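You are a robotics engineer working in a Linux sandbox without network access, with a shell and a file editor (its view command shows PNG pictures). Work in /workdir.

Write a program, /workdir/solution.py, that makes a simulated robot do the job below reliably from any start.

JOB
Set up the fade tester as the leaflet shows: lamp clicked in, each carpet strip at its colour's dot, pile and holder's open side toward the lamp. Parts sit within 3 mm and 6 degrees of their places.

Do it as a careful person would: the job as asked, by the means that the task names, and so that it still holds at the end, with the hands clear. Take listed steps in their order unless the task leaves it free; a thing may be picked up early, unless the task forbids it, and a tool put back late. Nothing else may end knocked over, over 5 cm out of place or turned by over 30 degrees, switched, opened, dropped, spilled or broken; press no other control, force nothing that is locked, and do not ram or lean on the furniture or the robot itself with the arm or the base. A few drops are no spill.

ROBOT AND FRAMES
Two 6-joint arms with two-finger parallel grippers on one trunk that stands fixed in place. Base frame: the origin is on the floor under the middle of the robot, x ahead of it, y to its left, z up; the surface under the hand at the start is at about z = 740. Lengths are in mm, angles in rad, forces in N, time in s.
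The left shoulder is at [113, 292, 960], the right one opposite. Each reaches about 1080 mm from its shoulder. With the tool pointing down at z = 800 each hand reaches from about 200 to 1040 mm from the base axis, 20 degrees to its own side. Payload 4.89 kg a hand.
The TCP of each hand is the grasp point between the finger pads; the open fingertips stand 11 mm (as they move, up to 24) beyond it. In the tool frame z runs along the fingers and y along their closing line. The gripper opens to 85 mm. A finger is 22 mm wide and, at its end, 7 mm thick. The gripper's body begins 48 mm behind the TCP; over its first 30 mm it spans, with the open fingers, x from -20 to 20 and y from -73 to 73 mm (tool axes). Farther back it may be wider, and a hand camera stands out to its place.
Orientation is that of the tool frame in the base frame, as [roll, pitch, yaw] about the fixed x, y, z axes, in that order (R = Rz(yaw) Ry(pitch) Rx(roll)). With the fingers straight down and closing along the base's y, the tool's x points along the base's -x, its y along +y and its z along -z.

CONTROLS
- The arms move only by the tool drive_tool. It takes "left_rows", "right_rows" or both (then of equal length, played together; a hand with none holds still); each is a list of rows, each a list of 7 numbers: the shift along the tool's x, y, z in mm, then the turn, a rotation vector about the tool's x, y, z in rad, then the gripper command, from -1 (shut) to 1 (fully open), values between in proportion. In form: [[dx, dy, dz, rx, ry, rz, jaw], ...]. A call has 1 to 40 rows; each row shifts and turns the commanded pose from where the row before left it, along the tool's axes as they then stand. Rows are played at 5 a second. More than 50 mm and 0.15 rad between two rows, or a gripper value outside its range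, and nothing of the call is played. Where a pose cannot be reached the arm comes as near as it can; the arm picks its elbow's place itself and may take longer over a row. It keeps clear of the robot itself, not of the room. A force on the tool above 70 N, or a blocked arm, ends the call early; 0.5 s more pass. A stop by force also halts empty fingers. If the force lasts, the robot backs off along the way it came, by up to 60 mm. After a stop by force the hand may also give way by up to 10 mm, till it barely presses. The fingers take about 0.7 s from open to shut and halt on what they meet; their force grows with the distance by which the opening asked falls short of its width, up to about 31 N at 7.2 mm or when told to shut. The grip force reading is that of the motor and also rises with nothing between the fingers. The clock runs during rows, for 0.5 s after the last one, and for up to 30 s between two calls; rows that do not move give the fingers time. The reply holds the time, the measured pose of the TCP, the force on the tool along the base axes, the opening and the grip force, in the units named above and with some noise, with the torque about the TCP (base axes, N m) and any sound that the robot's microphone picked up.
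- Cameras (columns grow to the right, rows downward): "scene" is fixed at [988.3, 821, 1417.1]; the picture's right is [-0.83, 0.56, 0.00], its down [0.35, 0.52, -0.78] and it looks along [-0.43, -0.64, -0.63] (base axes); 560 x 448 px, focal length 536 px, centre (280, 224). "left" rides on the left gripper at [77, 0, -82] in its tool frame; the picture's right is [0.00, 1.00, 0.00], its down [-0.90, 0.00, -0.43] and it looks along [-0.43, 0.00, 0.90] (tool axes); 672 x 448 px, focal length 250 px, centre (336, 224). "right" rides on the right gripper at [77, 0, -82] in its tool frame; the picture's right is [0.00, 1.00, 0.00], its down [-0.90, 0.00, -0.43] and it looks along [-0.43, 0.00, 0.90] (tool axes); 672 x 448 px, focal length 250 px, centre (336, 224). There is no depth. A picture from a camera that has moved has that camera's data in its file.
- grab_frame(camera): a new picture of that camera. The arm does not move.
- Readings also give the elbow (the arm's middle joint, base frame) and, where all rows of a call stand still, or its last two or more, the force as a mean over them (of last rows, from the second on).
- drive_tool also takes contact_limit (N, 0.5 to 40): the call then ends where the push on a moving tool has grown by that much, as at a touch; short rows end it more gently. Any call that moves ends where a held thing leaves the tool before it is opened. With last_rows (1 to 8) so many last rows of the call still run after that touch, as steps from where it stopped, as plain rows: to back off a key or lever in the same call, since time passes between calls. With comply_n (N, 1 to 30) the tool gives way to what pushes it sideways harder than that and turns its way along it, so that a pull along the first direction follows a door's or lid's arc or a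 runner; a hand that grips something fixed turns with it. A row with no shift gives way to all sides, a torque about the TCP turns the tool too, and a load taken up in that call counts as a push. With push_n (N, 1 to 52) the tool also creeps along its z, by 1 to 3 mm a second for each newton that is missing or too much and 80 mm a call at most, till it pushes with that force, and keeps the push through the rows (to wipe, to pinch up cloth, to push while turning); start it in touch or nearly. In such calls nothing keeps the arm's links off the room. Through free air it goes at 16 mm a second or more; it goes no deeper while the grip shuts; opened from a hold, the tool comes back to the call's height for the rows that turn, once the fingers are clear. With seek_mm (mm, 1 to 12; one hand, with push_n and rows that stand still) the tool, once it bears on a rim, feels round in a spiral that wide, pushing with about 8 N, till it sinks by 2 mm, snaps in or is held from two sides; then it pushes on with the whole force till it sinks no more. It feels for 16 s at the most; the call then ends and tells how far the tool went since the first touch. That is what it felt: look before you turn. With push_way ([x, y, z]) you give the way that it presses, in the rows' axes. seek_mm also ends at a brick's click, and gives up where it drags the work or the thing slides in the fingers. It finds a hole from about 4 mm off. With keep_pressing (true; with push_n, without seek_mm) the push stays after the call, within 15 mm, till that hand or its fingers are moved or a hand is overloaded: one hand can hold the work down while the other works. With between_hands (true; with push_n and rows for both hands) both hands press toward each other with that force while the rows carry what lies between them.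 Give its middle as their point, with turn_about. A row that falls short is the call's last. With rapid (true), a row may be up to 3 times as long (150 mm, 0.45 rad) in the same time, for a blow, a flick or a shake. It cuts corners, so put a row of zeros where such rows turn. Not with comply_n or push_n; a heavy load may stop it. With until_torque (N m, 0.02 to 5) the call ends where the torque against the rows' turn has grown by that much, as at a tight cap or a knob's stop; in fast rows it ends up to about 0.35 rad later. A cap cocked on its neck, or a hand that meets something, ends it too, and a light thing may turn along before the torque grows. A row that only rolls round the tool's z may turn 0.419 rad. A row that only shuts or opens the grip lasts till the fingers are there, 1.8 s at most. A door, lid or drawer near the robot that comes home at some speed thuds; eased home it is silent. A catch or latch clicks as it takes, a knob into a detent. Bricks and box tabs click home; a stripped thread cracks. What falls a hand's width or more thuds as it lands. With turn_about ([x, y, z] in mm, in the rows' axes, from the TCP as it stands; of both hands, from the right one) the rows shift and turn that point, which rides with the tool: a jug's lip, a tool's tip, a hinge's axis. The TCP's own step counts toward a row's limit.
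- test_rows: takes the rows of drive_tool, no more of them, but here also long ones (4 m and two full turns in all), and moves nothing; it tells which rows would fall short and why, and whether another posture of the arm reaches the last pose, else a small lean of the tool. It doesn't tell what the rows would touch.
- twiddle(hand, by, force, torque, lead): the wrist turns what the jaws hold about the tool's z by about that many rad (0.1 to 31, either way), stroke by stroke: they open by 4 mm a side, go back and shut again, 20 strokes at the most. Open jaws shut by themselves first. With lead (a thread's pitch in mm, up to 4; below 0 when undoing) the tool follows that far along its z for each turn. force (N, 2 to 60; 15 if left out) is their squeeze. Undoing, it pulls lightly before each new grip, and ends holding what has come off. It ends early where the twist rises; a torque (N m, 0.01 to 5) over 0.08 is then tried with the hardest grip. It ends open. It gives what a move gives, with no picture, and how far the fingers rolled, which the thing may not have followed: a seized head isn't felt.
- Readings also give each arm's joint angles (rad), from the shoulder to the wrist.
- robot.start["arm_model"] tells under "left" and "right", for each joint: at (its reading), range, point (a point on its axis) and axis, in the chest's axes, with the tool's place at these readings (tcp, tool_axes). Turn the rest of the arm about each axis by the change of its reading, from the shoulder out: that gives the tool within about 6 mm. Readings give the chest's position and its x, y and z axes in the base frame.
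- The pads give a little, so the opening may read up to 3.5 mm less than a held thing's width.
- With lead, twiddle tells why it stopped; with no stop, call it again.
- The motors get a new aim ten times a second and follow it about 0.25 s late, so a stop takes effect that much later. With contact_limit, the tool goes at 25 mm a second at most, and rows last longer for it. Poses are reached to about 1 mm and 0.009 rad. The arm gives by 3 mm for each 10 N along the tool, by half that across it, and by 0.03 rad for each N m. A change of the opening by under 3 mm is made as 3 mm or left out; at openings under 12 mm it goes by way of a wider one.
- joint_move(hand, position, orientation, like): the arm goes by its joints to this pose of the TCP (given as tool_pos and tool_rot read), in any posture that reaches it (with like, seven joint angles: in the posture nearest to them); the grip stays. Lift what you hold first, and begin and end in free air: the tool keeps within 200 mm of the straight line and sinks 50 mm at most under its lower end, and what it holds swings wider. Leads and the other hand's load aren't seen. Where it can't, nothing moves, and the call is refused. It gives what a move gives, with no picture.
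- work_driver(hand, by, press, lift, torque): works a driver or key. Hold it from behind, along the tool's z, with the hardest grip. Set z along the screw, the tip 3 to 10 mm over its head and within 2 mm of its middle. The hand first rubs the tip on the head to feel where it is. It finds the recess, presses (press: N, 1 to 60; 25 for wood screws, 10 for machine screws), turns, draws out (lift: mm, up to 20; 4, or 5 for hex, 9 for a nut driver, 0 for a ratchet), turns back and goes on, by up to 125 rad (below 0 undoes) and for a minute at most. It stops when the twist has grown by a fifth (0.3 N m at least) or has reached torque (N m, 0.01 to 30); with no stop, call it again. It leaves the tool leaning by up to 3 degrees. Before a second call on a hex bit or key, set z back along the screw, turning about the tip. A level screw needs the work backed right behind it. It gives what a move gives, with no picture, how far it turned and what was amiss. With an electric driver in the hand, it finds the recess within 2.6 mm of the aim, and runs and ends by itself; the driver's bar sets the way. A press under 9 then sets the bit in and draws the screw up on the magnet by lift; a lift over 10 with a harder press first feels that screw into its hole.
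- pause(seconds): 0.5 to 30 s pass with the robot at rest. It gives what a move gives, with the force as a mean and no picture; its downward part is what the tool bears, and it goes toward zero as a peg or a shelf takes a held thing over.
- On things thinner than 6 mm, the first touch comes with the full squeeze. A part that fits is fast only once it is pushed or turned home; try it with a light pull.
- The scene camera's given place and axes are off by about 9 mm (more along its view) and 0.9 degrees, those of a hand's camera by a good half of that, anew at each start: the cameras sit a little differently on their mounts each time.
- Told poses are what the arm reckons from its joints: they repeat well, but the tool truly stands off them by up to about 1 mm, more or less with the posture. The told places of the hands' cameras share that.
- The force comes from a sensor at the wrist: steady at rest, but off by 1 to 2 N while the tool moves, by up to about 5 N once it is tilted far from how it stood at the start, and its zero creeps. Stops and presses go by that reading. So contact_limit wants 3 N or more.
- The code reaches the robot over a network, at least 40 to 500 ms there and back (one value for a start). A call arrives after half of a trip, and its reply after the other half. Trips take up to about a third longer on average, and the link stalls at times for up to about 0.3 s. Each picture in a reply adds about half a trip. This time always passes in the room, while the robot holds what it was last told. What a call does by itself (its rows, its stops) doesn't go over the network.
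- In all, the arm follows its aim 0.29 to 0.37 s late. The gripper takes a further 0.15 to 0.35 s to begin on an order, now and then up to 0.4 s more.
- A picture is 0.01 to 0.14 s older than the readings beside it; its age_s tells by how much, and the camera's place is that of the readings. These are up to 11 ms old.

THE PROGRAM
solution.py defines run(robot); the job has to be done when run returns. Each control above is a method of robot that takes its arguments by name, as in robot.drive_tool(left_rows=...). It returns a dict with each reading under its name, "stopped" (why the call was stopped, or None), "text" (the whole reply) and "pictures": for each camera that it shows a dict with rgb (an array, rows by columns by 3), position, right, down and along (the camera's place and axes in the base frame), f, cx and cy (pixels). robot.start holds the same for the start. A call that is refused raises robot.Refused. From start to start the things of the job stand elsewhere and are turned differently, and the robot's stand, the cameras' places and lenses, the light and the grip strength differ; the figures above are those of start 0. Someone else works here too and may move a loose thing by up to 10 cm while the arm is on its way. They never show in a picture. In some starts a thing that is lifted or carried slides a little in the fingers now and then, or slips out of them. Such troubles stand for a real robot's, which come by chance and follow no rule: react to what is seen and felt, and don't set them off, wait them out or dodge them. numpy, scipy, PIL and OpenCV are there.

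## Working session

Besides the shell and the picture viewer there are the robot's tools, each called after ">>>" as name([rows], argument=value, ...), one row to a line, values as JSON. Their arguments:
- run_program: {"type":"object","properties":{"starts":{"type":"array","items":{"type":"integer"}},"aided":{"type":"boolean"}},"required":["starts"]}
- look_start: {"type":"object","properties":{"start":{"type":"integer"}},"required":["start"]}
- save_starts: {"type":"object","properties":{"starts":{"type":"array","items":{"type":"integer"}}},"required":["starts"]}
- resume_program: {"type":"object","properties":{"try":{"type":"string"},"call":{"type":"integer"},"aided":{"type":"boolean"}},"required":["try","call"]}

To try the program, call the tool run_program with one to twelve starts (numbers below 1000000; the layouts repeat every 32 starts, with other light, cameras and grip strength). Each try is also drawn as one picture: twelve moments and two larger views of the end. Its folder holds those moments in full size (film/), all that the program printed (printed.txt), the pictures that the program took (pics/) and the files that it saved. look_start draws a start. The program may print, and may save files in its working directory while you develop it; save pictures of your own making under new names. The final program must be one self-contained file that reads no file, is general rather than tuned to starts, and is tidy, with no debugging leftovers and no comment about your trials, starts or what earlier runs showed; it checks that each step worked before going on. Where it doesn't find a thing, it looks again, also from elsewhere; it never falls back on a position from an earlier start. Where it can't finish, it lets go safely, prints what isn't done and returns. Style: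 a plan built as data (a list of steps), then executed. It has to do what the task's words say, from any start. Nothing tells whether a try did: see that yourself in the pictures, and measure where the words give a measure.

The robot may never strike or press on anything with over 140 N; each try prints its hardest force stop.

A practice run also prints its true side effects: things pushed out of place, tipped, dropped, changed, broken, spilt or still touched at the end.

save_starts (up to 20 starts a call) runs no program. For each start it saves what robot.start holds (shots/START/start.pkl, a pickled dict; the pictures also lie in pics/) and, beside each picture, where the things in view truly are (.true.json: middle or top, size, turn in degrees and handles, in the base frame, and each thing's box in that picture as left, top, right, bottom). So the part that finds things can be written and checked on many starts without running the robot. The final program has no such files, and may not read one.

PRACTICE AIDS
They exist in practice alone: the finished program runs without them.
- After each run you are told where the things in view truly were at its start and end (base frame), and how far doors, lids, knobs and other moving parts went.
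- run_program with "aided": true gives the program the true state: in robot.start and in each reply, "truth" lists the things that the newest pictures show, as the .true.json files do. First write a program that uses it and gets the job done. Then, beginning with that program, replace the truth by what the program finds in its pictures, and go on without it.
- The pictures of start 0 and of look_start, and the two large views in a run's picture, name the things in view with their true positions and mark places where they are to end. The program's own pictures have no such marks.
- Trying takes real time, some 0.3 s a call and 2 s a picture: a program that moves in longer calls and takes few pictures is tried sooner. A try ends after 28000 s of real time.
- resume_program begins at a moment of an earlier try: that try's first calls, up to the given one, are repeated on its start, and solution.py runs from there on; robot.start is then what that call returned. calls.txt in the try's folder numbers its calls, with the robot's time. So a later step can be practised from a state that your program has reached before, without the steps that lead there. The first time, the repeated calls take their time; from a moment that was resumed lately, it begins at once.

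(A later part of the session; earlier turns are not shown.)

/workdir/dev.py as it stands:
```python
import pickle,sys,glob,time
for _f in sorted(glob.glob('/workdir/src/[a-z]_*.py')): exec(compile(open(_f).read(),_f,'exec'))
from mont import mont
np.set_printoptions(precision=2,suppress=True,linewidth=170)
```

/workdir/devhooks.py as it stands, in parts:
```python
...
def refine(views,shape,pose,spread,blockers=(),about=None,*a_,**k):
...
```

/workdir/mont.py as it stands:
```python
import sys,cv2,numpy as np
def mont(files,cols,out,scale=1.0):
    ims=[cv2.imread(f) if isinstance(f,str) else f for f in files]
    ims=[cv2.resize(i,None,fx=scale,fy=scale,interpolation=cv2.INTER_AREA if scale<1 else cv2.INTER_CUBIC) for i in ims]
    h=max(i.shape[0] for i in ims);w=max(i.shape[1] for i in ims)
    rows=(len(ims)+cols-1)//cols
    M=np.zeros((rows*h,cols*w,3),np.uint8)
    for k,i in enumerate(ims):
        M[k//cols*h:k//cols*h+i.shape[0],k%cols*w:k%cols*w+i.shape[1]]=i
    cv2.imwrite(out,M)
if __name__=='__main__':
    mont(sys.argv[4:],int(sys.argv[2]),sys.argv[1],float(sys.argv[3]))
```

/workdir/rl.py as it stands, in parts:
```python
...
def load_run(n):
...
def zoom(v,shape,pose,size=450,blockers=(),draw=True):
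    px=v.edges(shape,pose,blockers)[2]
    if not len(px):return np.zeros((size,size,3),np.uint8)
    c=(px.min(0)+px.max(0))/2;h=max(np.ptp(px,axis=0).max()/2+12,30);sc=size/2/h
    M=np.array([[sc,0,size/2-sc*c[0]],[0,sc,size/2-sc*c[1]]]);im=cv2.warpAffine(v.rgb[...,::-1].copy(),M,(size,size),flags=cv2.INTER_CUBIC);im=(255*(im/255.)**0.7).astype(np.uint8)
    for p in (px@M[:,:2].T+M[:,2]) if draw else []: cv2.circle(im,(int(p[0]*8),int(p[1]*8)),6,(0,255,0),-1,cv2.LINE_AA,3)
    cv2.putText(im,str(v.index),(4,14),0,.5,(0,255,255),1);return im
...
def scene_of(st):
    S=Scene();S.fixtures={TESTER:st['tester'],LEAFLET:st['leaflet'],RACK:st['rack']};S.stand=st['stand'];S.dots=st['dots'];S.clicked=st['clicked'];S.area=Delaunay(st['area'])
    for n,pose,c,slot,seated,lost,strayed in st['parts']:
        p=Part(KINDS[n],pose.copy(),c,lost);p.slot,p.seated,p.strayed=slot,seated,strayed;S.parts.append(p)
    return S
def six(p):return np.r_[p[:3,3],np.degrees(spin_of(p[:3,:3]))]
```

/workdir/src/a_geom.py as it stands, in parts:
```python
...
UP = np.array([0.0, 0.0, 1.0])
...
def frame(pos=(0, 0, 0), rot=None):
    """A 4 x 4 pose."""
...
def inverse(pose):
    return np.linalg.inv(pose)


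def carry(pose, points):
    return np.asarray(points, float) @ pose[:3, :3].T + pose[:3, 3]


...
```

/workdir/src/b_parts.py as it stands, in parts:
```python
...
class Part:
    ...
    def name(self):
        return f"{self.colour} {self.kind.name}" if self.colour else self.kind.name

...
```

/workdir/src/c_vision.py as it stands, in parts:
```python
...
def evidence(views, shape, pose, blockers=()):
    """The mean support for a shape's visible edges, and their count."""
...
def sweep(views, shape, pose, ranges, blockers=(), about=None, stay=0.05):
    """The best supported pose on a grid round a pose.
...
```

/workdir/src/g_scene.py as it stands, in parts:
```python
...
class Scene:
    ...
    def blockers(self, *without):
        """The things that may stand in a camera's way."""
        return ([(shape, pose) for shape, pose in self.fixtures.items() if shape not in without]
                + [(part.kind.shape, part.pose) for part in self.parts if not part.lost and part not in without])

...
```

```bash
cd /workdir && cp solution.py good_012.py && for s in 0 1 7; do echo == $s; grep -n "TROUBLE\|LOST\|STOPPED\|search\|END\|find_lost\|look_about\|TEXT" runs/012_start$s/log.txt | cut -c1-160; done
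```

```text
== 0
48: 108.1    TEXT heard: snap
210: 446.9    STOPPED stopped in row 9 (left hand): the held thing left the tool; the commanded pose is now the measured one
211: 446.9    TEXT heard: thud
212: 446.9    LOST holder [708.72 293.32 930.62] by play
213: 446.9 TROUBLE in put the holder slipped out of the fingers
214: 446.9 TROUBLE in fit the holder slipped out of the fingers
215: 451.1 find_lost
216: 451.1 look_about [708.72 293.32 930.62] 0.0
217: 457.3 look 56 left look_about call 269
218: 461.7 look 57 left look_about call 271
219: 466.2 look 58 left look_about call 273
220: 470.6 look 59 left look_about call 275
221: 470.6 search None cpu 4.5
381: 836.8 look_about [633.71  75.43 783.37]
382: 840.6 look 90 left look_about call 449
383: 845.0 look 91 left look_about call 451
384: 849.7 look 92 left look_about call 453
385: 854.0 look 93 left look_about call 455
387: 859.4 END cpu 38.007796682999995 pics 94 calls 456
== 1
48: 105.9    TEXT heard: snap
303: 716.6 look_about [739.82 -30.88 783.97]
304: 720.3 look 69 right look_about call 355
305: 724.5 look 70 right look_about call 357
306: 729.0 look 71 right look_about call 359
307: 733.2 look 72 right look_about call 361
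309: 738.5 END cpu 30.79882358 pics 73 calls 362
== 7
48: 113.1    TEXT heard: snap
96: 217.4    STOPPED stopped in row 5 (right hand): the held thing left the tool; the commanded pose is now the measured one
97: 217.4    LOST lamp lid [785.54 -63.85 786.25] by play
98: 217.4 TROUBLE in take the lamp lid slipped out of the fingers
99: 217.4 TROUBLE in fit the lamp lid slipped out of the fingers
100: 221.5 find_lost
101: 221.5 look_about [785.54 -63.85 786.25] 0.0
102: 227.9 look 28 right look_about call 117
103: 232.3 look 29 right look_about call 119
104: 236.9 look 30 right look_about call 121
105: 241.3 look 31 right look_about call 123
106: 241.3 search None cpu 2.6
260: 597.7    LOST hood [ 367.65 -232.84  754.8 ] by sight_loose
261: 597.7 TROUBLE in take the hood is not as it was
262: 597.7 TROUBLE in fit the hood is not as it was
263: 597.7 find_lost
264: 597.7 look_about [ 367.65 -232.84  754.8 ] 0.0
265: 603.7 look 62 right look_about call 304
266: 608.1 look 63 right look_about call 306
267: 612.6 look 64 right look_about call 308
268: 617.0 look 65 right look_about call 310
269: 617.0 search None cpu 2.7
329: 739.4 TROUBLE in take the hood is not as it was
330: 739.4 TROUBLE in fit the hood is not as it was
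348: 768.4 look_about [ 598.93 -194.29  783.5 ]
349: 773.7 look 80 right look_about call 394
350: 778.1 look 81 right look_about call 396
351: 782.7 look 82 right look_about call 398
352: 787.1 look 83 right look_about call 400
354: 792.6 END cpu 36.679651015000005 pics 84 calls 401
```

View /workdir/runs/012_start7/film.png

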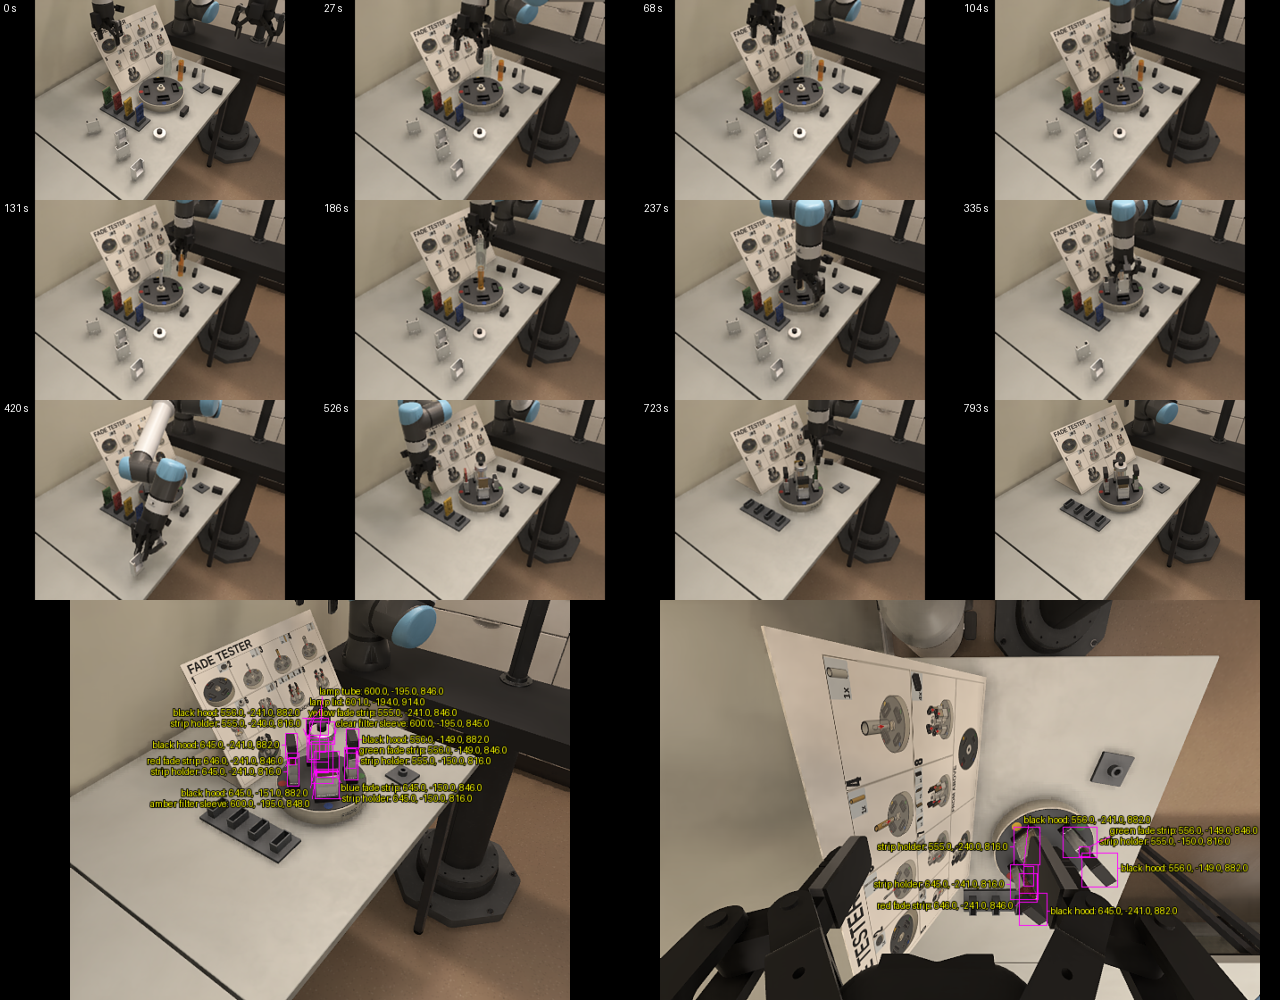

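```bash
cd /workdir && sed -n '150,260p' runs/012_start0/log.txt | cut -c1-150 | grep -v "fit sight_fix"; echo; sed -n '255,275p;322,336p' runs/012_start7/log.txt | cut -c1-150
```

```text
 319.1 look 41 left enter call 182
 323.8    feel [-0.  -0.  -9.1] 4 free [66.45  0.32  6.29] F [ 1.1  0.3 -0.6] gap 46.5
 325.3    feel [ -0.  -0. -15.] 6 touch [66.8   0.41  6.28] F [1.1 0.  1.2] gap 46.5
 325.3 look 42 left bottom_out call 187
 327.5    feel [ -0.   -0.  -15.4] 12 touch [66.79  0.26  6.68] F [0.9 0.3 1.6] gap 46.5
 332.8    feel [-0. -0. -9.] 4 free [64.64  1.64  6.99] F [ 0.7 -0.2 -0.5] gap 46.5
 334.2    feel [ -0.   -0.  -15.7] 6 touch [64.89  1.56  6.78] F [ 0.6 -0.1  0.8] gap 46.5
 334.2 look 43 left bottom_out call 194
 336.4    feel [ -0.   -0.  -15.3] 12 touch [65.03  1.9   6.58] F [ 1.3 -0.1  1.2] gap 46.5
 340.8    feel [-0.  -0.  -9.2] 4 free [62.51  1.23  6.66] F [ 0.1  0.4 -0.8] gap 46.5
 342.2    feel [ -0.   -0.  -15.4] 6 touch [62.76  1.13  6.35] F [ 0.1  0.1 -0.4] gap 46.5
 342.2 look 44 left bottom_out call 200
 344.6    feel [ -0.   -0.  -15.1] 12 touch [62.57  1.21  6.38] F [ 0.5 -0.2  0.7] gap 46.5
 349.9    feel [-0.  -0.  -8.7] 4 free [62.42 -1.09  7.19] F [ 1.  -0.1 -0.2] gap 46.5
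 351.5    feel [ -0.   -0.  -15.9] 6 touch [62.57 -0.99  6.58] F [ 0.7 -0.1  1.2] gap 46.5
 351.5 look 45 left bottom_out call 207
 353.6    feel [ -0.   -0.  -15.2] 12 touch [62.45 -1.11  6.52] F [ 1.  -0.3  1.7] gap 46.5
 358.2    feel [-0.  -0.  -8.8] 4 touch [65.38 -2.27  6.5 ] F [ 0.5 -0.6  0. ] gap 46.5
 358.2 look 46 left bottom_out call 212
 360.4    feel [ -0.   -0.  -15.2] 12 touch [65.59 -1.95  6.49] F [ 0.9 -1.   1.7] gap 46.5
 361.5 look 47 left enter call 215
 366.3    feel [-0.  -0.  -9.3] 4 free [65.87  1.86  6.72] F [-0.4 -0.1 -1.6] gap 46.5
 367.8    feel [ -0.   -0.  -15.4] 6 touch [66.05  1.96  6.61] F [0.2 0.2 0.7] gap 46.5
 367.8 look 48 left bottom_out call 220
 370.2    feel [ -0.   -0.  -15.3] 12 touch [66.29  2.21  6.6 ] F [0.7 0.3 0.1] gap 46.5
 375.6    feel [-0. -0. -9.] 4 free [63.94  2.83  7.21] F [ 0.8  1.2 -0.7] gap 46.5
 377.0    feel [ -0.   -0.  -15.9] 6 touch [64.29  2.92  6.7 ] F [0.7 0.8 0.9] gap 46.5
 377.0 look 49 left bottom_out call 227
 379.2    feel [ -0.   -0.  -15.2] 12 touch [64.06  2.22  6.55] F [0.4 0.7 0.9] gap 46.5
 383.4    feel [-0.  -0.  -8.9] 4 free [61.69  0.73  6.79] F [ 0.7  0.6 -0.8] gap 46.5
 384.9    feel [ -0.   -0.  -15.5] 6 touch [61.59  0.53  6.09] F [0.2 0.5 0.5] gap 46.5
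 384.9 look 50 left bottom_out call 233
 387.0    feel [ -0.   -0.  -14.8] 12 touch [61.75  0.22  5.57] F [ 0.5 -0.5  0. ] gap 46.5
 390.9 look 51 left put call 237
 390.9    fit sight_put d [-0.28  0.1  -0.51 -0.02 -0.24 -0.43] at [697.48  75.72 782.29] ev 0.45 174
 390.9 fit the holder at the blue dot
 390.9 take left holder grasp(w46 c0.0 tilt0)
 399.9 look 52 left take call 239
 399.9    fit sight_loose d [ 0.21 -0.    0.04  0.   -0.   -0.23] at [817.54 330.14 739.55] ev 0.41 208
 399.9    fit sight_loose d [ 0.17  0.04 -0.05  0.   -0.   -0.55] at [817.71 330.18 739.5 ] ev 0.24 245
 407.0    feel [  0.  -0. -36.] 5 free [817.3 330.3 809.2] F [0.1 0.2 0.9] gap 65.5
 410.9 put left place(T [ 0.   64.05 -0.7 ] 1)
 416.6 look 53 left enter call 248
 420.1    feel [ -0.   -0.  -21.1] 5 free [ 0.6 63.6 17.1] F [ 0.5  0.2 -0.1] gap 46.5
 424.2    feel [-0.  -0.  -8.5] 4 free [-0.2 64.2  7. ] F [-0.4  0.  -0.6] gap 46.5
 426.8    feel [ -0.   -0.  -15.7] 6 touch [ 0.1 64.1 -1.3] F [0.  0.  0.6] gap 46.5
 430.4 look 54 left put call 257
 430.4    fit sight_put d [ 0.17  0.04 -0.5   0.02 -0.09  0.18] at [633.65 139.54 782.53] ev 0.47 171
 430.4 fit the holder at the green dot
 430.4 take left holder grasp(w46 c0.0 tilt0)
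 435.5 look 55 left take call 259
 435.5    fit sight_loose d [ 0.19 -0.09  0.39 -0.   -0.   -0.15] at [755.35 365.33 739.72] ev 0.46 208
 435.5    fit sight_loose d [-0.16  0.01  0.12  0.    0.   -0.03] at [755.19 365.34 739.84] ev 0.28 245
 440.4    feel [  0.   0. -36.] 5 free [755.7 365.7 809.6] F [ 0.8 -0.2  0. ] gap 65.5
 444.2 put left place(T [-64.05   0.    -0.7 ] 2)
 446.9    STOPPED stopped in row 9 (left hand): the held thing left the tool; the commanded pose is now the measured one
 446.9    TEXT heard: thud
 446.9    LOST holder [708.72 293.32 930.62] by play
 446.9 TROUBLE in put the holder slipped out of the fingers
 446.9 TROUBLE in fit the holder slipped out of the fingers
 451.1 find_lost
 451.1 look_about [708.72 293.32 930.62] 0.0
 457.3 look 56 left look_about call 269
 461.7 look 57 left look_about call 271
 466.2 look 58 left look_about call 273
 470.6 look 59 left look_about call 275
 470.6 search None cpu 4.5
 470.6       holder  [738.31 340.16 772.41] up [-0. -0.  1.] yaw 171  ev 0.33 1040
 470.6 fit the holder at the green dot
 470.6 take left holder grasp(w46 c0.0 tilt0)
 482.4 look 60 left take call 277
 482.4    fit sight_loose d [ 0.13 -0.31  0.36  0.    0.   -0.33] at [796.48 458.02 739.48] ev 0.42 208
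 482.4    fit sight_loose d [-0.17  0.07  0.07  0.   -0.   -0.15] at [796.31 458.1  739.55] ev 0.25 245
 486.1    feel [  0.   0. -36.] 5 free [796.4 457.4 809.3] F [-0.2  0.4  0.2] gap 65.5
 490.0 put left place(T [-64.05   0.    -0.7 ] 2)
 496.0 look 61 left enter call 283
 499.5    feel [ -0.   -0.  -20.4] 5 free [-64.99   1.21  17.04] F [ 0.8 -0.1 -0.6] gap 46.5
 502.7    feel [-0.  -0.  -9.9] 4 free [-64.05   0.22   6.23] F [-0.2  0.  -1. ] gap 46.5
 504.8    feel [ -0.   -0.  -14.9] 6 touch [-63.85   0.12  -0.67] F [-0.3  0.7  0.1] gap 46.5
 508.7 look 62 left put call 291
 508.7    fit sight_put d [-0.34 -0.16 -0.24  0.04 -0.23 -0.45] at [569.98  75.57 782.65] ev 0.50 172
 508.7 fit the holder at the yellow dot
 508.7 take left holder grasp(w46 c0.0 tilt0)
 513.2 look 63 left take call 293
 513.2    fit sight_loose d [-0.34 -0.06  0.27  0.   -0.   -0.1 ] at [738.97 340.1  739.69] ev 0.43 208
 513.2    fit sight_loose d [-0.03  0.02  0.03  0.   -0.   -0.06] at [738.94 340.12 739.72] ev 0.24 245
 513.2    fit sight_loose d [-0.13  0.01  0.2   0.    0.   -0.07] at [738.84 340.11 805.89] ev 0.20 228
 513.2    fit sight_loose d [-0.07  0.01  0.15  0.   -0.   -0.08] at [738.9  340.11 805.84] ev 0.38 153
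 517.0    feel [  0.   0. -36.] 5 free [738.7 340.2 809.6] F [ 0.7 -0.3  0.5] gap 65.5
 520.9 put left place(T [ -0.   -64.05  -0.7 ] 3)
 527.5 look 64 left enter call 299
 530.9    feel [ -0.   -0.  -22.8] 5 free [ -0.23 -63.78  16.25] F [ 0.4 -0.1 -0.2] gap 46.5
 534.2    feel [-0.  -0.  -9.5] 4 free [ -0.33 -63.78   5.65] F [ 0.1 -0.1 -0.6] gap 46.5
 536.6    feel [ -0.   -0.  -14.3] 6 touch [ -0.03 -64.12  -0.86] F [ 1.2 -0.3  0.4] gap 46.5
 540.5 look 65 left put call 307
 540.5    fit sight_put d [ 0.12  0.1  -0.42 -0.06 -0.15 -0.35] at [633.72  11.16 782.83] ev 0.50 171
 540.5 fit the strip at the red dot
 540.5 take left red strip grasp(w39 c0.0 tilt0)
 544.6 look 66 left take call 309
 544.6    fit sight_loose d [ 0.5   0.44 -0.18  0.   -0.   -0.03] at [724.88 217.36 747.85] ev 0.38 138
 544.6    fit sight_loose d [ 1.44  0.03  0.02  0.   -0.    0.19] at [726.32 217.39 747.87] ev 0.21 149
 549.4    feel [ -0.  -0. -36.] 5 free [725.2 217.4 843.9] F [0.4 1.8 0.3] gap 60.5

 593.9    fit sight_put d [ 0.17 -0.11 -0.29  0.02  0.07  0.72] at [ 554.   -238.82  797.86] ev 0.42 113
 593.9 fit the hood at the red dot
 593.9 take right hood grasp(w46 c0.0 tilt0)
 597.7 look 61 right take call 302
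 597.7    fit sight_loose d [ 0.37 -0.56 -0.    0.   -0.   -0.18] at [ 368.02 -233.4   740.39] ev -0.01 138
 597.7    LOST hood [ 367.65 -232.84  754.8 ] by sight_loose
 597.7 TROUBLE in take the hood is not as it was
 597.7 TROUBLE in fit the hood is not as it was
 597.7 find_lost
 597.7 look_about [ 367.65 -232.84  754.8 ] 0.0
 603.7 look 62 right look_about call 304
 608.1 look 63 right look_about call 306
 612.6 look 64 right look_about call 308
 617.0 look 65 right look_about call 310
 617.0 search None cpu 2.7
 617.0       hood  [ 285.38 -236.18  753.91] up [-0.  0. -1.] yaw 21  ev 0.48 764
 617.0 fit the hood at the red dot
 617.0 take right hood grasp(w46 c0.0 tilt0)
 623.9 look 66 right take call 312
 623.9    fit sight_loose d [ 0.22  0.   -0.38  0.    0.    0.16] at [ 357.41 -157.13  740.14] ev 0.59 139
 627.7    feel [ -0.  -0. -36.] 5 free [ 357.4  -157.37  772.3 ] F [ 0.1 -1.   0.2] gap 65.6
 735.1    fit sight_fixture d [-0.27  0.18 -0.02  0.    0.   -0.02] at [ 598.7  -194.17  783.44] ev 0.56 347
 735.1    fit sight_put d [-0.3   0.12 -0.03 -0.01  0.43 -0.56] at [ 554.33 -148.4   867.9 ] ev 0.45 138
 735.1 fit the hood at the yellow dot
 735.1 take right hood grasp(w18 c12.0 tilt160)
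 739.4 look 76 right take call 376
 739.4    fit sight_loose d [-0.25  0.31  0.01  0.   -0.   -0.44] at [ 285.13 -234.87  768.32] ev 0.37 166
 739.4    fit sight_loose d [ 0.64 -1.62  0.16  0.   -0.    0.06] at [ 285.77 -236.49  739.68] ev 0.61 136
 739.4 TROUBLE in take the hood is not as it was
 739.4 TROUBLE in fit the hood is not as it was
 739.4 fit the hood at the yellow dot
 739.4 take right hood grasp(w46 c0.0 tilt0)
 744.2 look 77 right take call 378
 744.2    fit sight_loose d [-0.45  0.3  -0.18  0.   -0.    0.  ] at [ 286.32 -236.19  739.5 ] ev 0.57 138
 744.2    fit sight_loose d [ 0.03  0.02 -0.1   0.   -0.   -0.  ] at [ 286.35 -236.17  768.2 ] ev 0.44 190
 748.0    feel [  0.  -0. -36.] 5 free [ 286.7  -235.97  771.9 ] F [ 0.2 -0.6  0.2] gap 66.6
```

```bash
cd /workdir && sed -n '100,152p' runs/012_start0/log.txt | cut -c1-150; grep -n "fit the\|take left\|take right\|put left\|put right" runs/012_start1/log.txt | cut -c1-100 | sed -n '12,30p'
```

```text
 213.5    feel [ -0.  -0. -18.] 5 free [ -0.82  -0.02 130.44] F [-0.2 -0.2 -0.4] gap 19.5
 216.7    feel [-0.  -0.  -9.1] 4 free [ -0.77   0.1  119.75] F [-0.3 -0.4 -0.4] gap 19.5
 218.9    feel [ -0.   -0.  -12.7] 6 touch [ -0.97  -0.3  114.85] F [ 0.1 -0.2 -0.2] gap 19.5
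 222.8 look 29 right put call 117
 222.8    fit sight_fixture d [-0.1  -0.09 -0.02 -0.    0.   -0.  ] at [633.42  75.6  783.31] ev 0.52 669
 222.8    fit sight_put d [ 0.2  -0.03  0.35  0.    0.05 -0.  ] at [632.3   75.17 898.66] ev 0.51 265
 222.8 fit the holder at the red dot
 222.8 take left holder grasp(w46 c0.0 tilt0)
 232.8 look 30 left take call 120
 232.8    fit sight_loose d [ 0.37 -0.19  0.16  0.    0.    0.35] at [857.21 256.76 739.5 ] ev 0.38 208
 232.8    fit sight_loose d [-0.12  0.04  0.01  0.    0.   -0.23] at [857.09 256.8  739.51] ev 0.23 245
 236.6    feel [  0.   0. -36.] 5 free [857.4 257.2 809.4] F [0.  0.5 0.2] gap 66.5
 240.6 put left place(T [64.05  0.   -0.7 ] 0)
 247.8 look 31 left enter call 126
 247.8    fit sight_fixture d [ 0.1   0.1   0.25 -0.   -0.    0.01] at [633.53  75.7  783.55] ev 0.52 320
 251.0    feel [ -0.   -0.  -16.2] 5 free [64.32  0.67 17.61] F [ 0.5 -0.2 -0.8] gap 46.5
 254.3    feel [-0.  -0.  -9.2] 4 free [64.07 -0.1   6.44] F [ 1.2  0.9 -0.2] gap 46.5
 255.8    feel [ -0.   -0.  -15.1] 6 touch [64.17 -0.2   6.34] F [0.2 0.2 0.8] gap 46.5
 255.8 look 32 left bottom_out call 132
 258.1    feel [ -0.   -0.  -15.4] 12 touch [63.82  0.06  6.55] F [ 0.6 -0.6  0.8] gap 46.5
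 262.2    feel [-0.  -0.  -8.5] 4 free [64.87  0.25  7.36] F [ 1.1  0.7 -0.5] gap 46.5
 263.7    feel [ -0.   -0.  -16.1] 6 touch [65.22  0.05  6.55] F [1.6 0.9 1.1] gap 46.5
 263.7 look 33 left bottom_out call 138
 265.9    feel [ -0.   -0.  -15.1] 12 touch [65.55 -0.2   6.43] F [1.7 0.9 1.8] gap 46.5
 270.3    feel [-0.  -0.  -9.4] 4 free [62.37  0.99  6.97] F [ 0.8 -0.6 -0.5] gap 46.5
 271.4    feel [ -0.   -0.  -15.7] 6 touch [62.37  0.99  6.67] F [ 0.8 -0.5  0.1] gap 46.5
 271.4 look 34 left bottom_out call 144
 273.6    feel [ -0.   -0.  -15.3] 12 touch [62.71  0.99  6.62] F [ 1.7 -0.5  0.1] gap 46.5
 280.0    feel [-0.  -0.  -8.4] 4 free [63.96 -0.91  7.03] F [ 0.6  0.7 -0.4] gap 46.5
 281.6    feel [ -0.   -0.  -15.7] 6 touch [64.11 -0.98  6.62] F [ 0.8 -0.2  0.9] gap 46.5
 281.6 look 35 left bottom_out call 152
 283.8    feel [ -0.   -0.  -15.4] 12 touch [64.07 -0.71  6.74] F [ 1.3 -0.6  0.3] gap 46.5
 284.9 look 36 left enter call 155
 284.9    fit sight_fixture d [-0.01  0.03  0.1  -0.   -0.   -0.02] at [633.52  75.73 783.65] ev 0.47 252
 288.6    feel [-0. -0. -9.] 4 free [64.42  0.19  6.74] F [ 1.1  1.2 -0.5] gap 46.5
 290.1    feel [ -0.   -0.  -15.4] 6 touch [64.48  0.24  6.23] F [0.8 0.7 1.1] gap 46.5
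 290.1 look 37 left bottom_out call 159
 292.2    feel [ -0.   -0.  -16.3] 12 touch [65.24 -0.09  7.55] F [1.3 0.3 1.1] gap 46.5
 296.3    feel [-0.  -0.  -8.6] 4 free [64.59  1.01  7.46] F [ 0.5 -0.8  0.5] gap 46.5
 297.7    feel [ -0.   -0.  -16.2] 6 touch [64.74  1.01  7.45] F [ 0.9 -0.8  1. ] gap 46.5
 297.7 look 38 left bottom_out call 165
 299.9    feel [ -0.   -0.  -15.2] 12 touch [64.12  0.86  6.48] F [ 0.8 -0.6  1.8] gap 46.5
 305.2    feel [-0.  -0.  -8.9] 4 free [63.07  0.36  6.89] F [ 0.5  0.8 -1.2] gap 46.5
 306.3    feel [ -0.   -0.  -15.6] 6 touch [63.07  0.36  6.69] F [0.1 0.4 0.3] gap 46.5
 306.3 look 39 left bottom_out call 172
 308.5    feel [ -0.   -0.  -15.3] 12 touch [62.99  0.4   6.55] F [-0.1  0.5  0.9] gap 46.5
 314.1    feel [-0.  -0.  -9.1] 4 free [65.54 -1.29  6.46] F [ 0.  -0.3  0. ] gap 46.5
 315.7    feel [ -0.   -0.  -15.2] 6 touch [65.54 -1.44  6.46] F [ 1.2 -0.5 -0.1] gap 46.5
 315.7 look 40 left bottom_out call 179
 317.9    feel [ -0.   -0.  -15.1] 12 touch [65.45 -1.34  6.41] F [ 0.3 -0.4  1.1] gap 46.5
 319.1 look 41 left enter call 182
 319.1    fit sight_fixture d [-0.07 -0.07 -0.07 -0.   -0.    0.01] at [633.45  75.66 783.58] ev 0.48 250
 323.8    feel [-0.  -0.  -9.1] 4 free [66.45  0.32  6.29] F [ 1.1  0.3 -0.6] gap 46.5
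96: 205.7 put right place(T [  0.   0. 115.] None)
106: 222.1 fit the holder at the red dot
107: 222.1 take left holder grasp(w46 c0.0 tilt0)
112: 242.5 put left place(T [64.05  0.   -0.7 ] 0)
121: 267.5 fit the holder at the blue dot
122: 267.5 take left holder grasp(w46 c0.0 tilt0)
127: 289.1 put left place(T [ 0.   64.05 -0.7 ] 1)
136: 312.9 fit the holder at the green dot
137: 312.9 take left holder grasp(w18 c12.0 tilt40)
142: 327.6 put left place(T [-64.05   0.    -0.7 ] 2)
151: 348.3 fit the holder at the yellow dot
152: 348.3 take left holder grasp(w46 c6.5 tilt30)
157: 364.6 put left place(- [ 459.87 -150.65  740.  ] None)
163: 387.8 fit the holder at the yellow dot
164: 387.8 take left holder grasp(w46 c0.0 tilt0)
169: 398.1 put left place(T [ -0.   -64.05  -0.7 ] 3)
178: 416.7 fit the strip at the red dot
179: 416.7 take left red strip grasp(w39 c0.0 tilt0)
184: 429.3 put left place(T [64.05  0.   14.5 ] 0)
```

```bash
cd /workdir && cat > t19.py <<'EOF'
from rl import *
from mont import mont
D,R,view=load_run(sys.argv[1]);ims=[]
for k in map(int,sys.argv[2:]):
    r=R[k];st=R[k+1]['state'] if R[k+1]['state']['held'] else r['state']
    (h,(i,grip,w)),=r['state']['held'].items();S=scene_of(r['state']);v=view(k);p=S.parts[i]
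    (h,(i,g2,w)),=st['held'].items()
    print(k,six(inverse(r['tool'])@r['tool']@grip),six(g2),[('%.2f %d'%evidence([v],p.kind.shape,r['tool']@g,S.blockers(p))) for g in (grip,g2)])
    ims+=[zoom(v,p.kind.shape,r['tool']@grip,blockers=S.blockers(p)),zoom(v,p.kind.shape,r['tool']@g2,blockers=S.blockers(p)),zoom(v,p.kind.shape,r['tool']@g2,draw=False)]
mont(ims,3,'view/ov.png')
EOF
python3 t19.py 12/0 31 32 50
```

```text
31 [  -0.15    0.     70.2  -180.      0.      0.  ] [ -4.22   0.31  75.95 179.91   0.45  -0.75] ['0.23 196', '0.37 196']
32 [ -4.22   0.31  75.95 179.91   0.45  -0.75] [ -4.38   0.55  75.62 179.82   0.52  -0.82] ['0.33 167', '0.41 167']
50 [ -4.05   1.13  75.85 179.6    0.34  -1.17] [ -4.05   1.13  75.85 179.6    0.34  -1.17] ['0.34 170', '0.34 170']
```

View /workdir/view/ov.png

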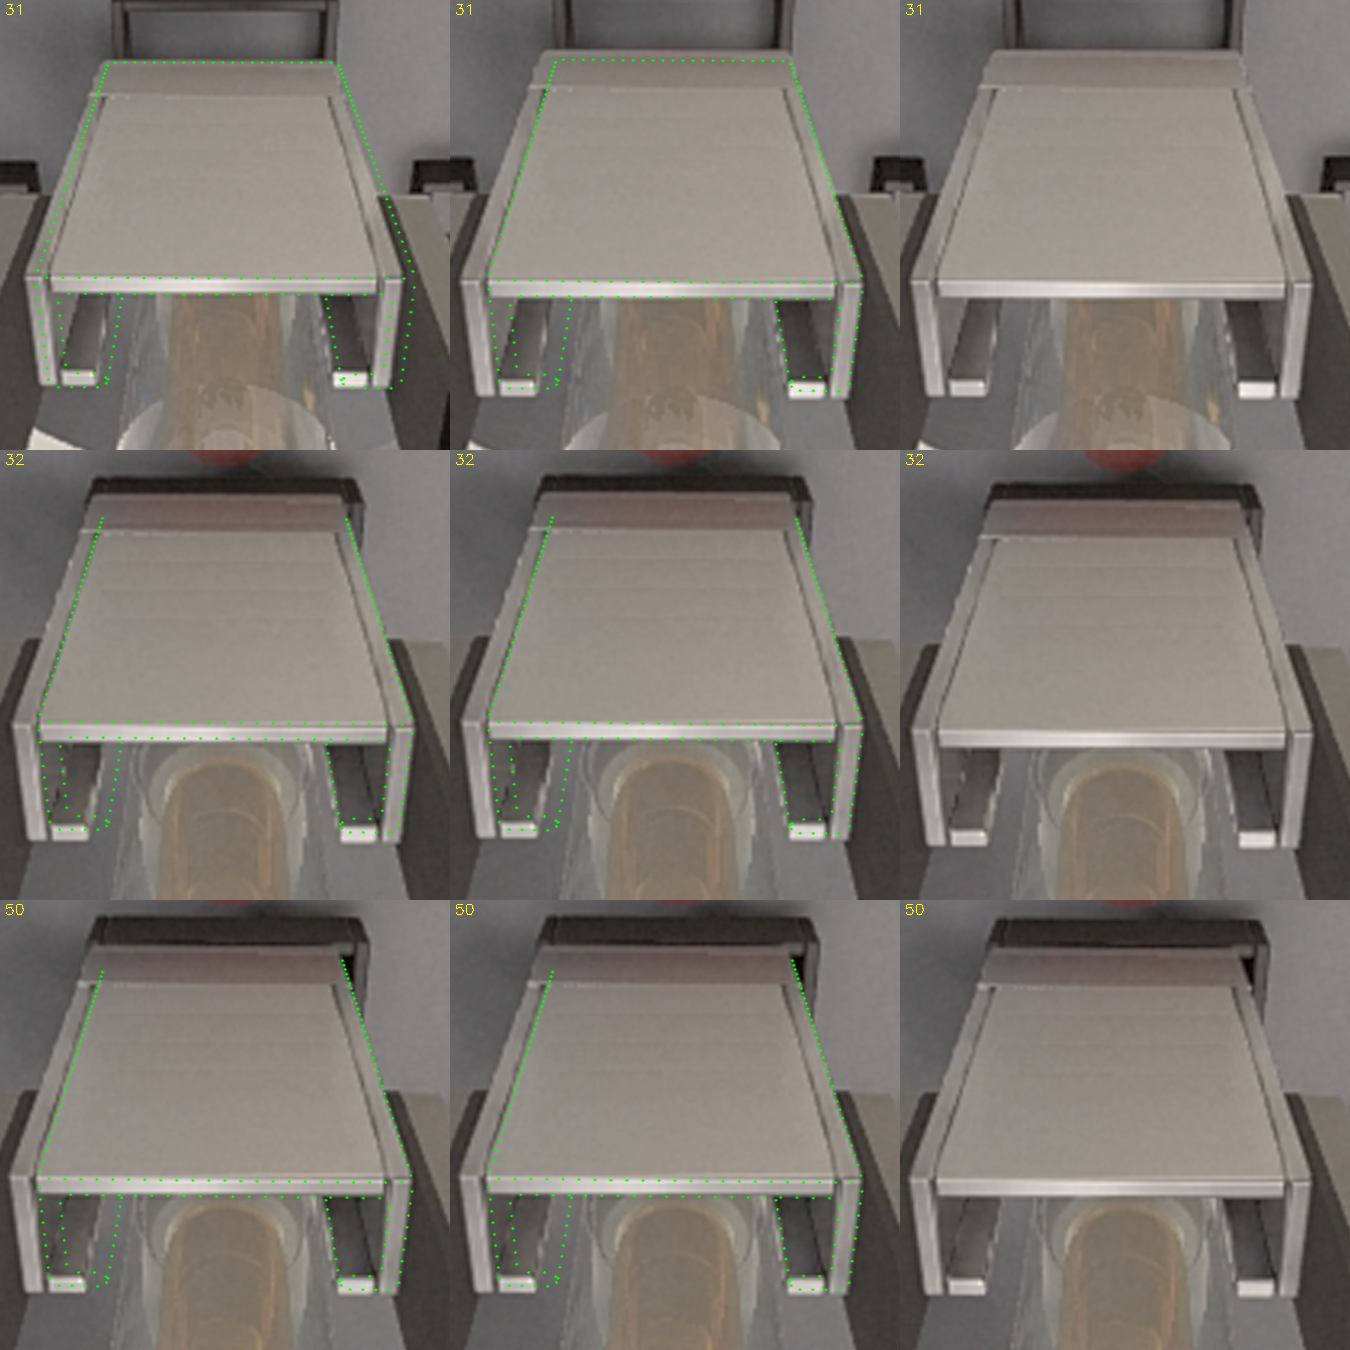

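```bash
cd /workdir && cat > t20.py <<'EOF'
# free sweep of held part: offsets in tool frame
from rl import *
for run in sys.argv[1:]:
  D,R,view=load_run(run);print(run,{k:six(m) for k,m in D['end']['mounts'].items() if k!='scene'})
  for k,r in enumerate(R):
    if r['by']!='enter' or R[k-1]['by']!='take':continue
    S=scene_of(r['state']);(h,(i,grip,w)),=r['state']['held'].items();v=view(k);p=S.parts[i];pose=r['tool']@grip;sh=p.kind.shape;bl=S.blockers(p)
    top=frame(carry(pose,p.kind.height*UP),r['tool'][:3,:3])
    q=sweep([v],sh,pose,{0:(5,.5),1:(2.5,.4),2:(12,.6)},bl,top,stay=0.03);q=refine([v],sh,q,(1,1,1,.01,.01,.02),bl,top)
    used=R[k+1]['state']['held'];u=six(inverse(top)@r['tool']@list(used.values())[0][1]@inverse(pose)@top)[:3] if used else ''
    print(k,h,'%-12s'%p.name[:12],six(inverse(top)@q@inverse(pose)@top),'ev %.2f -> %.2f'%(evidence([v],sh,pose,bl)[0],evidence([v],sh,q,bl)[0]),u)
EOF
python3 t20.py 11/0 12/0 12/1 12/7
```

```text
11/0 {'right': array([ -2.8 ,  -1.73, -12.6 ,  -0.07,  -0.06,   0.19]), 'left': array([ 1.11,  2.07, 15.51,  0.32, -0.59, -0.05])}
17 right lamp tube    [-1.39  0.09  1.78  0.04 -0.07 -0.  ] ev 0.40 -> 0.41 
20 right amber sleeve [-0.49 -0.7   1.32 -0.19 -0.18  0.01] ev 0.32 -> 0.39 [ 0.36 -0.76  0.17]
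24 right clear sleeve [ 0.39 -0.52  0.57 -0.37 -0.1  -0.  ] ev 0.28 -> 0.36 [ 0.4  -0.45  0.5 ]
28 right lamp lid     [-0.48 -0.6  -0.1  -0.14  0.17  0.  ] ev 0.35 -> 0.45 
31 left holder       [-0.54 -0.51  0.15 -0.06  0.08 -0.14] ev 0.33 -> 0.53 
34 left holder       [ 1.31  0.5   0.19 -0.04  0.11 -0.09] ev 0.17 -> 0.50 
37 left holder       [-0.39  1.19 -0.12  0.11  0.22  0.14] ev 0.19 -> 0.48 
40 left holder       [-1.81 -0.21  0.32  0.16 -0.06 -0.15] ev 0.22 -> 0.48 
43 left red strip    [ 1.06 -1.46 -0.08 -0.52  0.05 -0.32] ev 0.17 -> 0.38 
46 left blue strip   [ 1.3   0.95 -0.05 -0.28  0.03  0.36] ev 0.10 -> 0.38 
49 left green strip  [-0.3   1.5   3.65  0.28  0.02 -0.03] ev 0.14 -> 0.43 [-0.06  1.08  0.15]
53 left yellow strip [-0.89  0.07  2.64  0.16 -0.13 -0.22] ev 0.24 -> 0.38 
56 left hood         [-1.21  1.08  0.62  0.08 -0.82  0.02] ev 0.19 -> 0.46 [ 2.74  0.29 -2.75]
12/0 {'right': array([ -2.31,  -1.77, -12.52,  -0.07,  -0.12,   0.15]), 'left': array([ 0.81,  2.3 , 15.58,  0.36, -0.58, -0.04])}
17 right lamp tube    [-0.59 -0.67  0.57 -0.46  0.01  0.01] ev 0.40 -> 0.42 
20 right amber sleeve [-0.71 -0.14  1.51  0.64 -0.46 -0.01] ev 0.29 -> 0.39 [ 0.11 -0.3   0.37]
24 right clear sleeve [ 0.36 -0.54  0.65 -0.17 -0.4  -0.  ] ev 0.28 -> 0.36 [ 0.36 -0.46  0.59]
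28 right lamp lid     [-0.15 -0.25  4.92  0.03  0.19 -0.  ] ev 0.17 -> 0.45 
31 left holder       [-0.01 -1.45  0.24 -0.14  0.34  0.12] ev 0.23 -> 0.51 [-4.62  0.2   5.75]
53 left holder       [ 1.49  0.2   0.13 -0.2   0.27 -0.3 ] ev 0.18 -> 0.50 
61 left holder       [ 0.36  0.89  2.5   0.07 -0.27 -0.15] ev 0.14 -> 0.47 
64 left holder       [-0.71 -0.05 -0.15  0.15 -0.   -0.04] ev 0.32 -> 0.50 
67 left red strip    [ 0.56 -1.43  0.24 -0.68  0.05  0.06] ev 0.22 -> 0.39 
70 left blue strip   [ 0.59  0.32  0.17 -0.71  0.21  0.01] ev 0.17 -> 0.40 
73 left green strip  [-0.24  1.41 -0.11  0.19 -0.05  0.46] ev 0.24 -> 0.42 
76 left yellow strip [ 0.26  0.   -1.5  -0.43 -0.09  0.43] ev 0.25 -> 0.39 
79 left hood         [-0.97  0.7   1.19  0.08 -0.89 -0.19] ev 0.35 -> 0.49 
82 left hood         [-0.68 -0.15  0.49  0.04 -0.14  0.01] ev 0.35 -> 0.41 
85 left hood         [-2.38  0.93  0.75  0.03  0.68 -0.06] ev 0.04 -> 0.40 
88 left hood         [ 1.66  0.13  0.32  0.07 -0.52 -0.06] ev 0.12 -> 0.49 
12/1 {'right': array([-1.61, -1.82,  3.81, -0.37,  0.12,  0.27]), 'left': array([-5.55, -3.61,  0.95, -0.67,  0.16,  0.53])}
17 right lamp tube    [ 0.15 -0.01  0.41 -0.28 -0.26 -0.  ] ev 0.38 -> 0.41 
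20 right amber sleeve [ 0.72  0.29 -0.48 -0.26 -0.4  -0.  ] ev 0.35 -> 0.41 [0.33 0.32 0.07]
24 right clear sleeve [ 0.49  0.3   0.67 -0.24 -0.11 -0.  ] ev 0.25 -> 0.39 [0.5  0.33 0.62]
28 right lamp lid     [-0.09  0.11  0.24 -0.21  0.33 -0.  ] ev 0.44 -> 0.46 
31 left holder       [ 1.1  -0.9  -0.78  0.33 -0.01 -0.04] ev 0.30 -> 0.56 
34 left holder       [ 0.93  0.95 -0.11 -0.08 -0.05 -0.35] ev 0.18 -> 0.48 
37 left holder       [-1.11 -0.67  1.04  0.3   0.14 -0.16] ev 0.21 -> 0.42 
40 left holder       [ 0.65  1.24 -0.34 -0.01 -0.12 -0.41] ev 0.23 -> 0.36 
43 left holder       [-0.97 -0.62  0.11  0.05 -0.13 -0.24] ev 0.27 -> 0.50 
46 left red strip    [ 0.93 -0.43 -0.14 -0.49 -0.    0.32] ev 0.29 -> 0.34 
49 left blue strip   [ 0.64  0.78  0.3  -0.29  0.42  0.31] ev 0.16 -> 0.36 
52 left green strip  [-0.33  0.6  -0.18 -0.35  0.03 -0.03] ev 0.25 -> 0.39 
55 left yellow strip [-0.32 -0.09 -0.67 -0.17  0.05  0.13] ev 0.28 -> 0.35 
58 left hood         [-1.78  1.18  1.37  0.03  0.28  0.05] ev 0.29 -> 0.43 
61 left hood         [ 0.49  0.62  0.48  0.04 -0.06  0.04] ev 0.17 -> 0.36 
64 left hood         [-0.27  0.77  0.44 -0.02 -0.56  0.34] ev 0.28 -> 0.35 
67 right hood         [-0.76  1.27  0.37  0.11 -0.4  -0.17] ev 0.24 -> 0.36 
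12/7 {'right': array([ 6.22,  3.73, -3.42,  0.49, -0.14, -0.02]), 'left': array([1.88, 1.65, 1.95, 0.29, 0.18, 0.01])}
17 right lamp tube    [ 0.15 -1.31 -0.5  -0.67 -0.22  0.  ] ev 0.30 -> 0.42 
20 right amber sleeve [-1.09 -1.74 -0.6  -0.59 -0.55  0.01] ev 0.20 -> 0.38 [-1.08 -0.69 -0.91]
24 right clear sleeve [ 0.6  -1.44  0.77 -0.41 -0.08 -0.  ] ev 0.18 -> 0.32 [ 0.49 -0.98  0.62]
33 right lamp lid     [-0.02 -1.4  -1.15 -0.02 -0.17 -0.  ] ev 0.23 -> 0.45 
36 right holder       [-0.31  0.39 -0.2   0.14 -0.08  0.46] ev 0.38 -> 0.50 
39 right holder       [ 0.57  1.35 -0.99  0.05  0.26  0.01] ev 0.29 -> 0.50 
42 right holder       [ 1.85 -1.15 -2.   -0.46  0.54 -0.05] ev 0.17 -> 0.50 [ 1.88 -1.05 -2.04]
46 right holder       [-1.22 -0.31 -0.2  -0.97 -0.01 -0.83] ev 0.30 -> 0.53 
49 right red strip    [-1.26  0.53  1.51 -0.59  0.08  0.03] ev 0.22 -> 0.37 
52 right blue strip   [-2.1   1.46 -0.36 -0.39 -0.14  0.52] ev 0.11 -> 0.40 
55 right green strip  [-2.16 -1.39 -1.   -0.16  0.22  0.  ] ev 0.17 -> 0.43 [-1.2  -1.04 -2.09]
59 right yellow strip [-0.86 -1.67 -0.02 -0.62  0.24 -0.04] ev 0.19 -> 0.37 
67 right hood         [-3.47 -1.16  1.15  0.07  0.12  0.07] ev 0.16 -> 0.46 
70 right hood         [ 1.24 -1.88  0.6  -0.   -0.15 -0.03] ev 0.08 -> 0.42 [ 0.9  -0.14  0.93]
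74 right hood         [-1.24 -0.61  0.35  0.06  0.08  0.08] ev 0.20 -> 0.39 
78 right hood         [ 0.81 -1.42 -0.44 -0.02 -0.28 -0.18] ev 0.25 -> 0.39 
```

```bash
cd /workdir && cat > t21.py <<'EOF'
from rl import *
D,R,view=load_run(sys.argv[1])
for k,r in enumerate(R):
    if r['by'] in('enter','take','put') and k<70:print(k,r['by'],r['hand'],six(inverse(r['tool'])@r['told']),r['state']['bias'][r['hand']])
EOF
python3 t21.py 12/0 | head -60; cat runs/012_start0/calls.txt | sed -n '120,130p' | cut -c1-200; cat runs/012_start0/pics/$(ls runs/012_start0/pics | grep json | sed -n 10p)
```

```text
16 take right [ 78.48  -0.44 -81.7  -19.91 -20.07  88.32] [1.74 2.35 0.  ]
17 enter right [ 77.84  -0.46 -82.21 -19.89 -19.93  88.36] [1.74 2.35 0.  ]
18 put right [ 77.86  -0.34 -81.97 -19.89 -19.99  88.38] [1.74 2.35 0.  ]
19 take right [ 77.79   0.36 -81.69 -19.94 -19.99  88.31] [1.74 2.35 0.  ]
20 enter right [ 78.04  -0.53 -81.66 -19.95 -20.05  88.32] [1.74 2.35 0.  ]
21 enter right [ 78.21  -0.56 -81.42 -19.98 -19.98  88.34] [1.74 2.35 0.  ]
22 put right [ 78.04  -0.5  -81.87 -19.95 -20.03  88.31] [1.74 2.35 0.  ]
23 take right [ 77.8   -1.04 -81.6  -19.94 -20.    88.36] [1.74 2.35 0.  ]
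24 enter right [ 78.15  -0.63 -81.83 -20.02 -20.02  88.33] [1.74 2.35 0.  ]
25 enter right [ 78.18  -0.45 -81.8  -19.97 -20.04  88.31] [1.74 2.35 0.  ]
26 put right [ 77.92  -0.22 -81.49 -19.95 -19.96  88.32] [1.74 2.35 0.  ]
27 take right [ 78.23   0.   -81.84 -19.96 -19.98  88.35] [1.74 2.35 0.  ]
28 enter right [ 78.02  -0.38 -81.89 -19.89 -20.01  88.29] [1.74 2.35 0.  ]
29 put right [ 78.15  -0.43 -81.79 -19.88 -20.    88.28] [1.74 2.35 0.  ]
30 take left [ 77.5    1.13 -81.6  -20.01 -20.05  88.36] [0. 0. 0.]
31 enter left [ 77.22  -1.52 -81.49 -20.07 -19.89  88.36] [0. 0. 0.]
36 enter left [ 77.57  -1.46 -81.59 -20.01 -19.97  88.39] [0. 0. 0.]
41 enter left [ 77.17  -1.04 -81.38 -19.96 -19.97  88.41] [0. 0. 0.]
47 enter left [ 77.03  -1.43 -81.73 -20.09 -19.89  88.31] [0. 0. 0.]
51 put left [ 77.43  -1.18 -81.44 -20.06 -19.97  88.3 ] [0. 0. 0.]
52 take left [ 76.53   0.83 -81.55 -19.93 -20.09  88.37] [0. 0. 0.]
53 enter left [ 77.96   0.35 -81.54 -20.03 -20.    88.39] [0. 0. 0.]
54 put left [ 77.99   0.47 -81.49 -20.04 -20.    88.29] [0. 0. 0.]
55 take left [ 76.68   1.15 -81.85 -19.95 -20.03  88.35] [0. 0. 0.]
60 take left [ 77.02   1.23 -81.57 -19.94 -20.    88.4 ] [0. 0. 0.]
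61 enter left [ 76.84   0.87 -81.96 -19.92 -19.92  88.28] [0. 0. 0.]
62 put left [ 76.55   1.28 -81.65 -19.94 -20.03  88.33] [0. 0. 0.]
63 take left [ 76.73   1.05 -81.79 -20.02 -20.09  88.29] [0. 0. 0.]
64 enter left [ 75.47  -0.07 -81.9  -19.88 -19.89  88.39] [0. 0. 0.]
65 put left [ 75.94  -0.17 -81.95 -20.   -19.98  88.37] [0. 0. 0.]
66 take left [ 76.24  -0.91 -81.7  -19.97 -19.96  88.36] [0. 0. 0.]
67 enter left [ 77.14  -0.98 -81.66 -19.95 -19.96  88.41] [0. 0. 0.]
68 put left [ 77.5   -0.86 -81.5  -20.08 -19.97  88.38] [0. 0. 0.]
69 take left [ 76.3   -1.08 -81.75 -19.94 -19.95  88.37] [0. 0. 0.]
120 233.0 s grab_frame
121 234.2 s drive_tool
122 236.6 s drive_tool
123 238.9 s drive_tool
124 240.6 s drive_tool
125 247.8 s drive_tool
126 247.9 s grab_frame
127 249.3 s drive_tool
128 251.0 s drive_tool
129 252.1 s drive_tool
130 254.3 s drive_tool
{"position": [557.0, 316.8, 1131.3], "right": [0.0003, 1.0, -0.0012], "down": [0.9013, 0.0003, 0.4331], "along": [0.4331, -0.0012, -0.9013], "f": 249.9, "cx": 336.0, "cy": 224.0, "age_s": 0.083}
```

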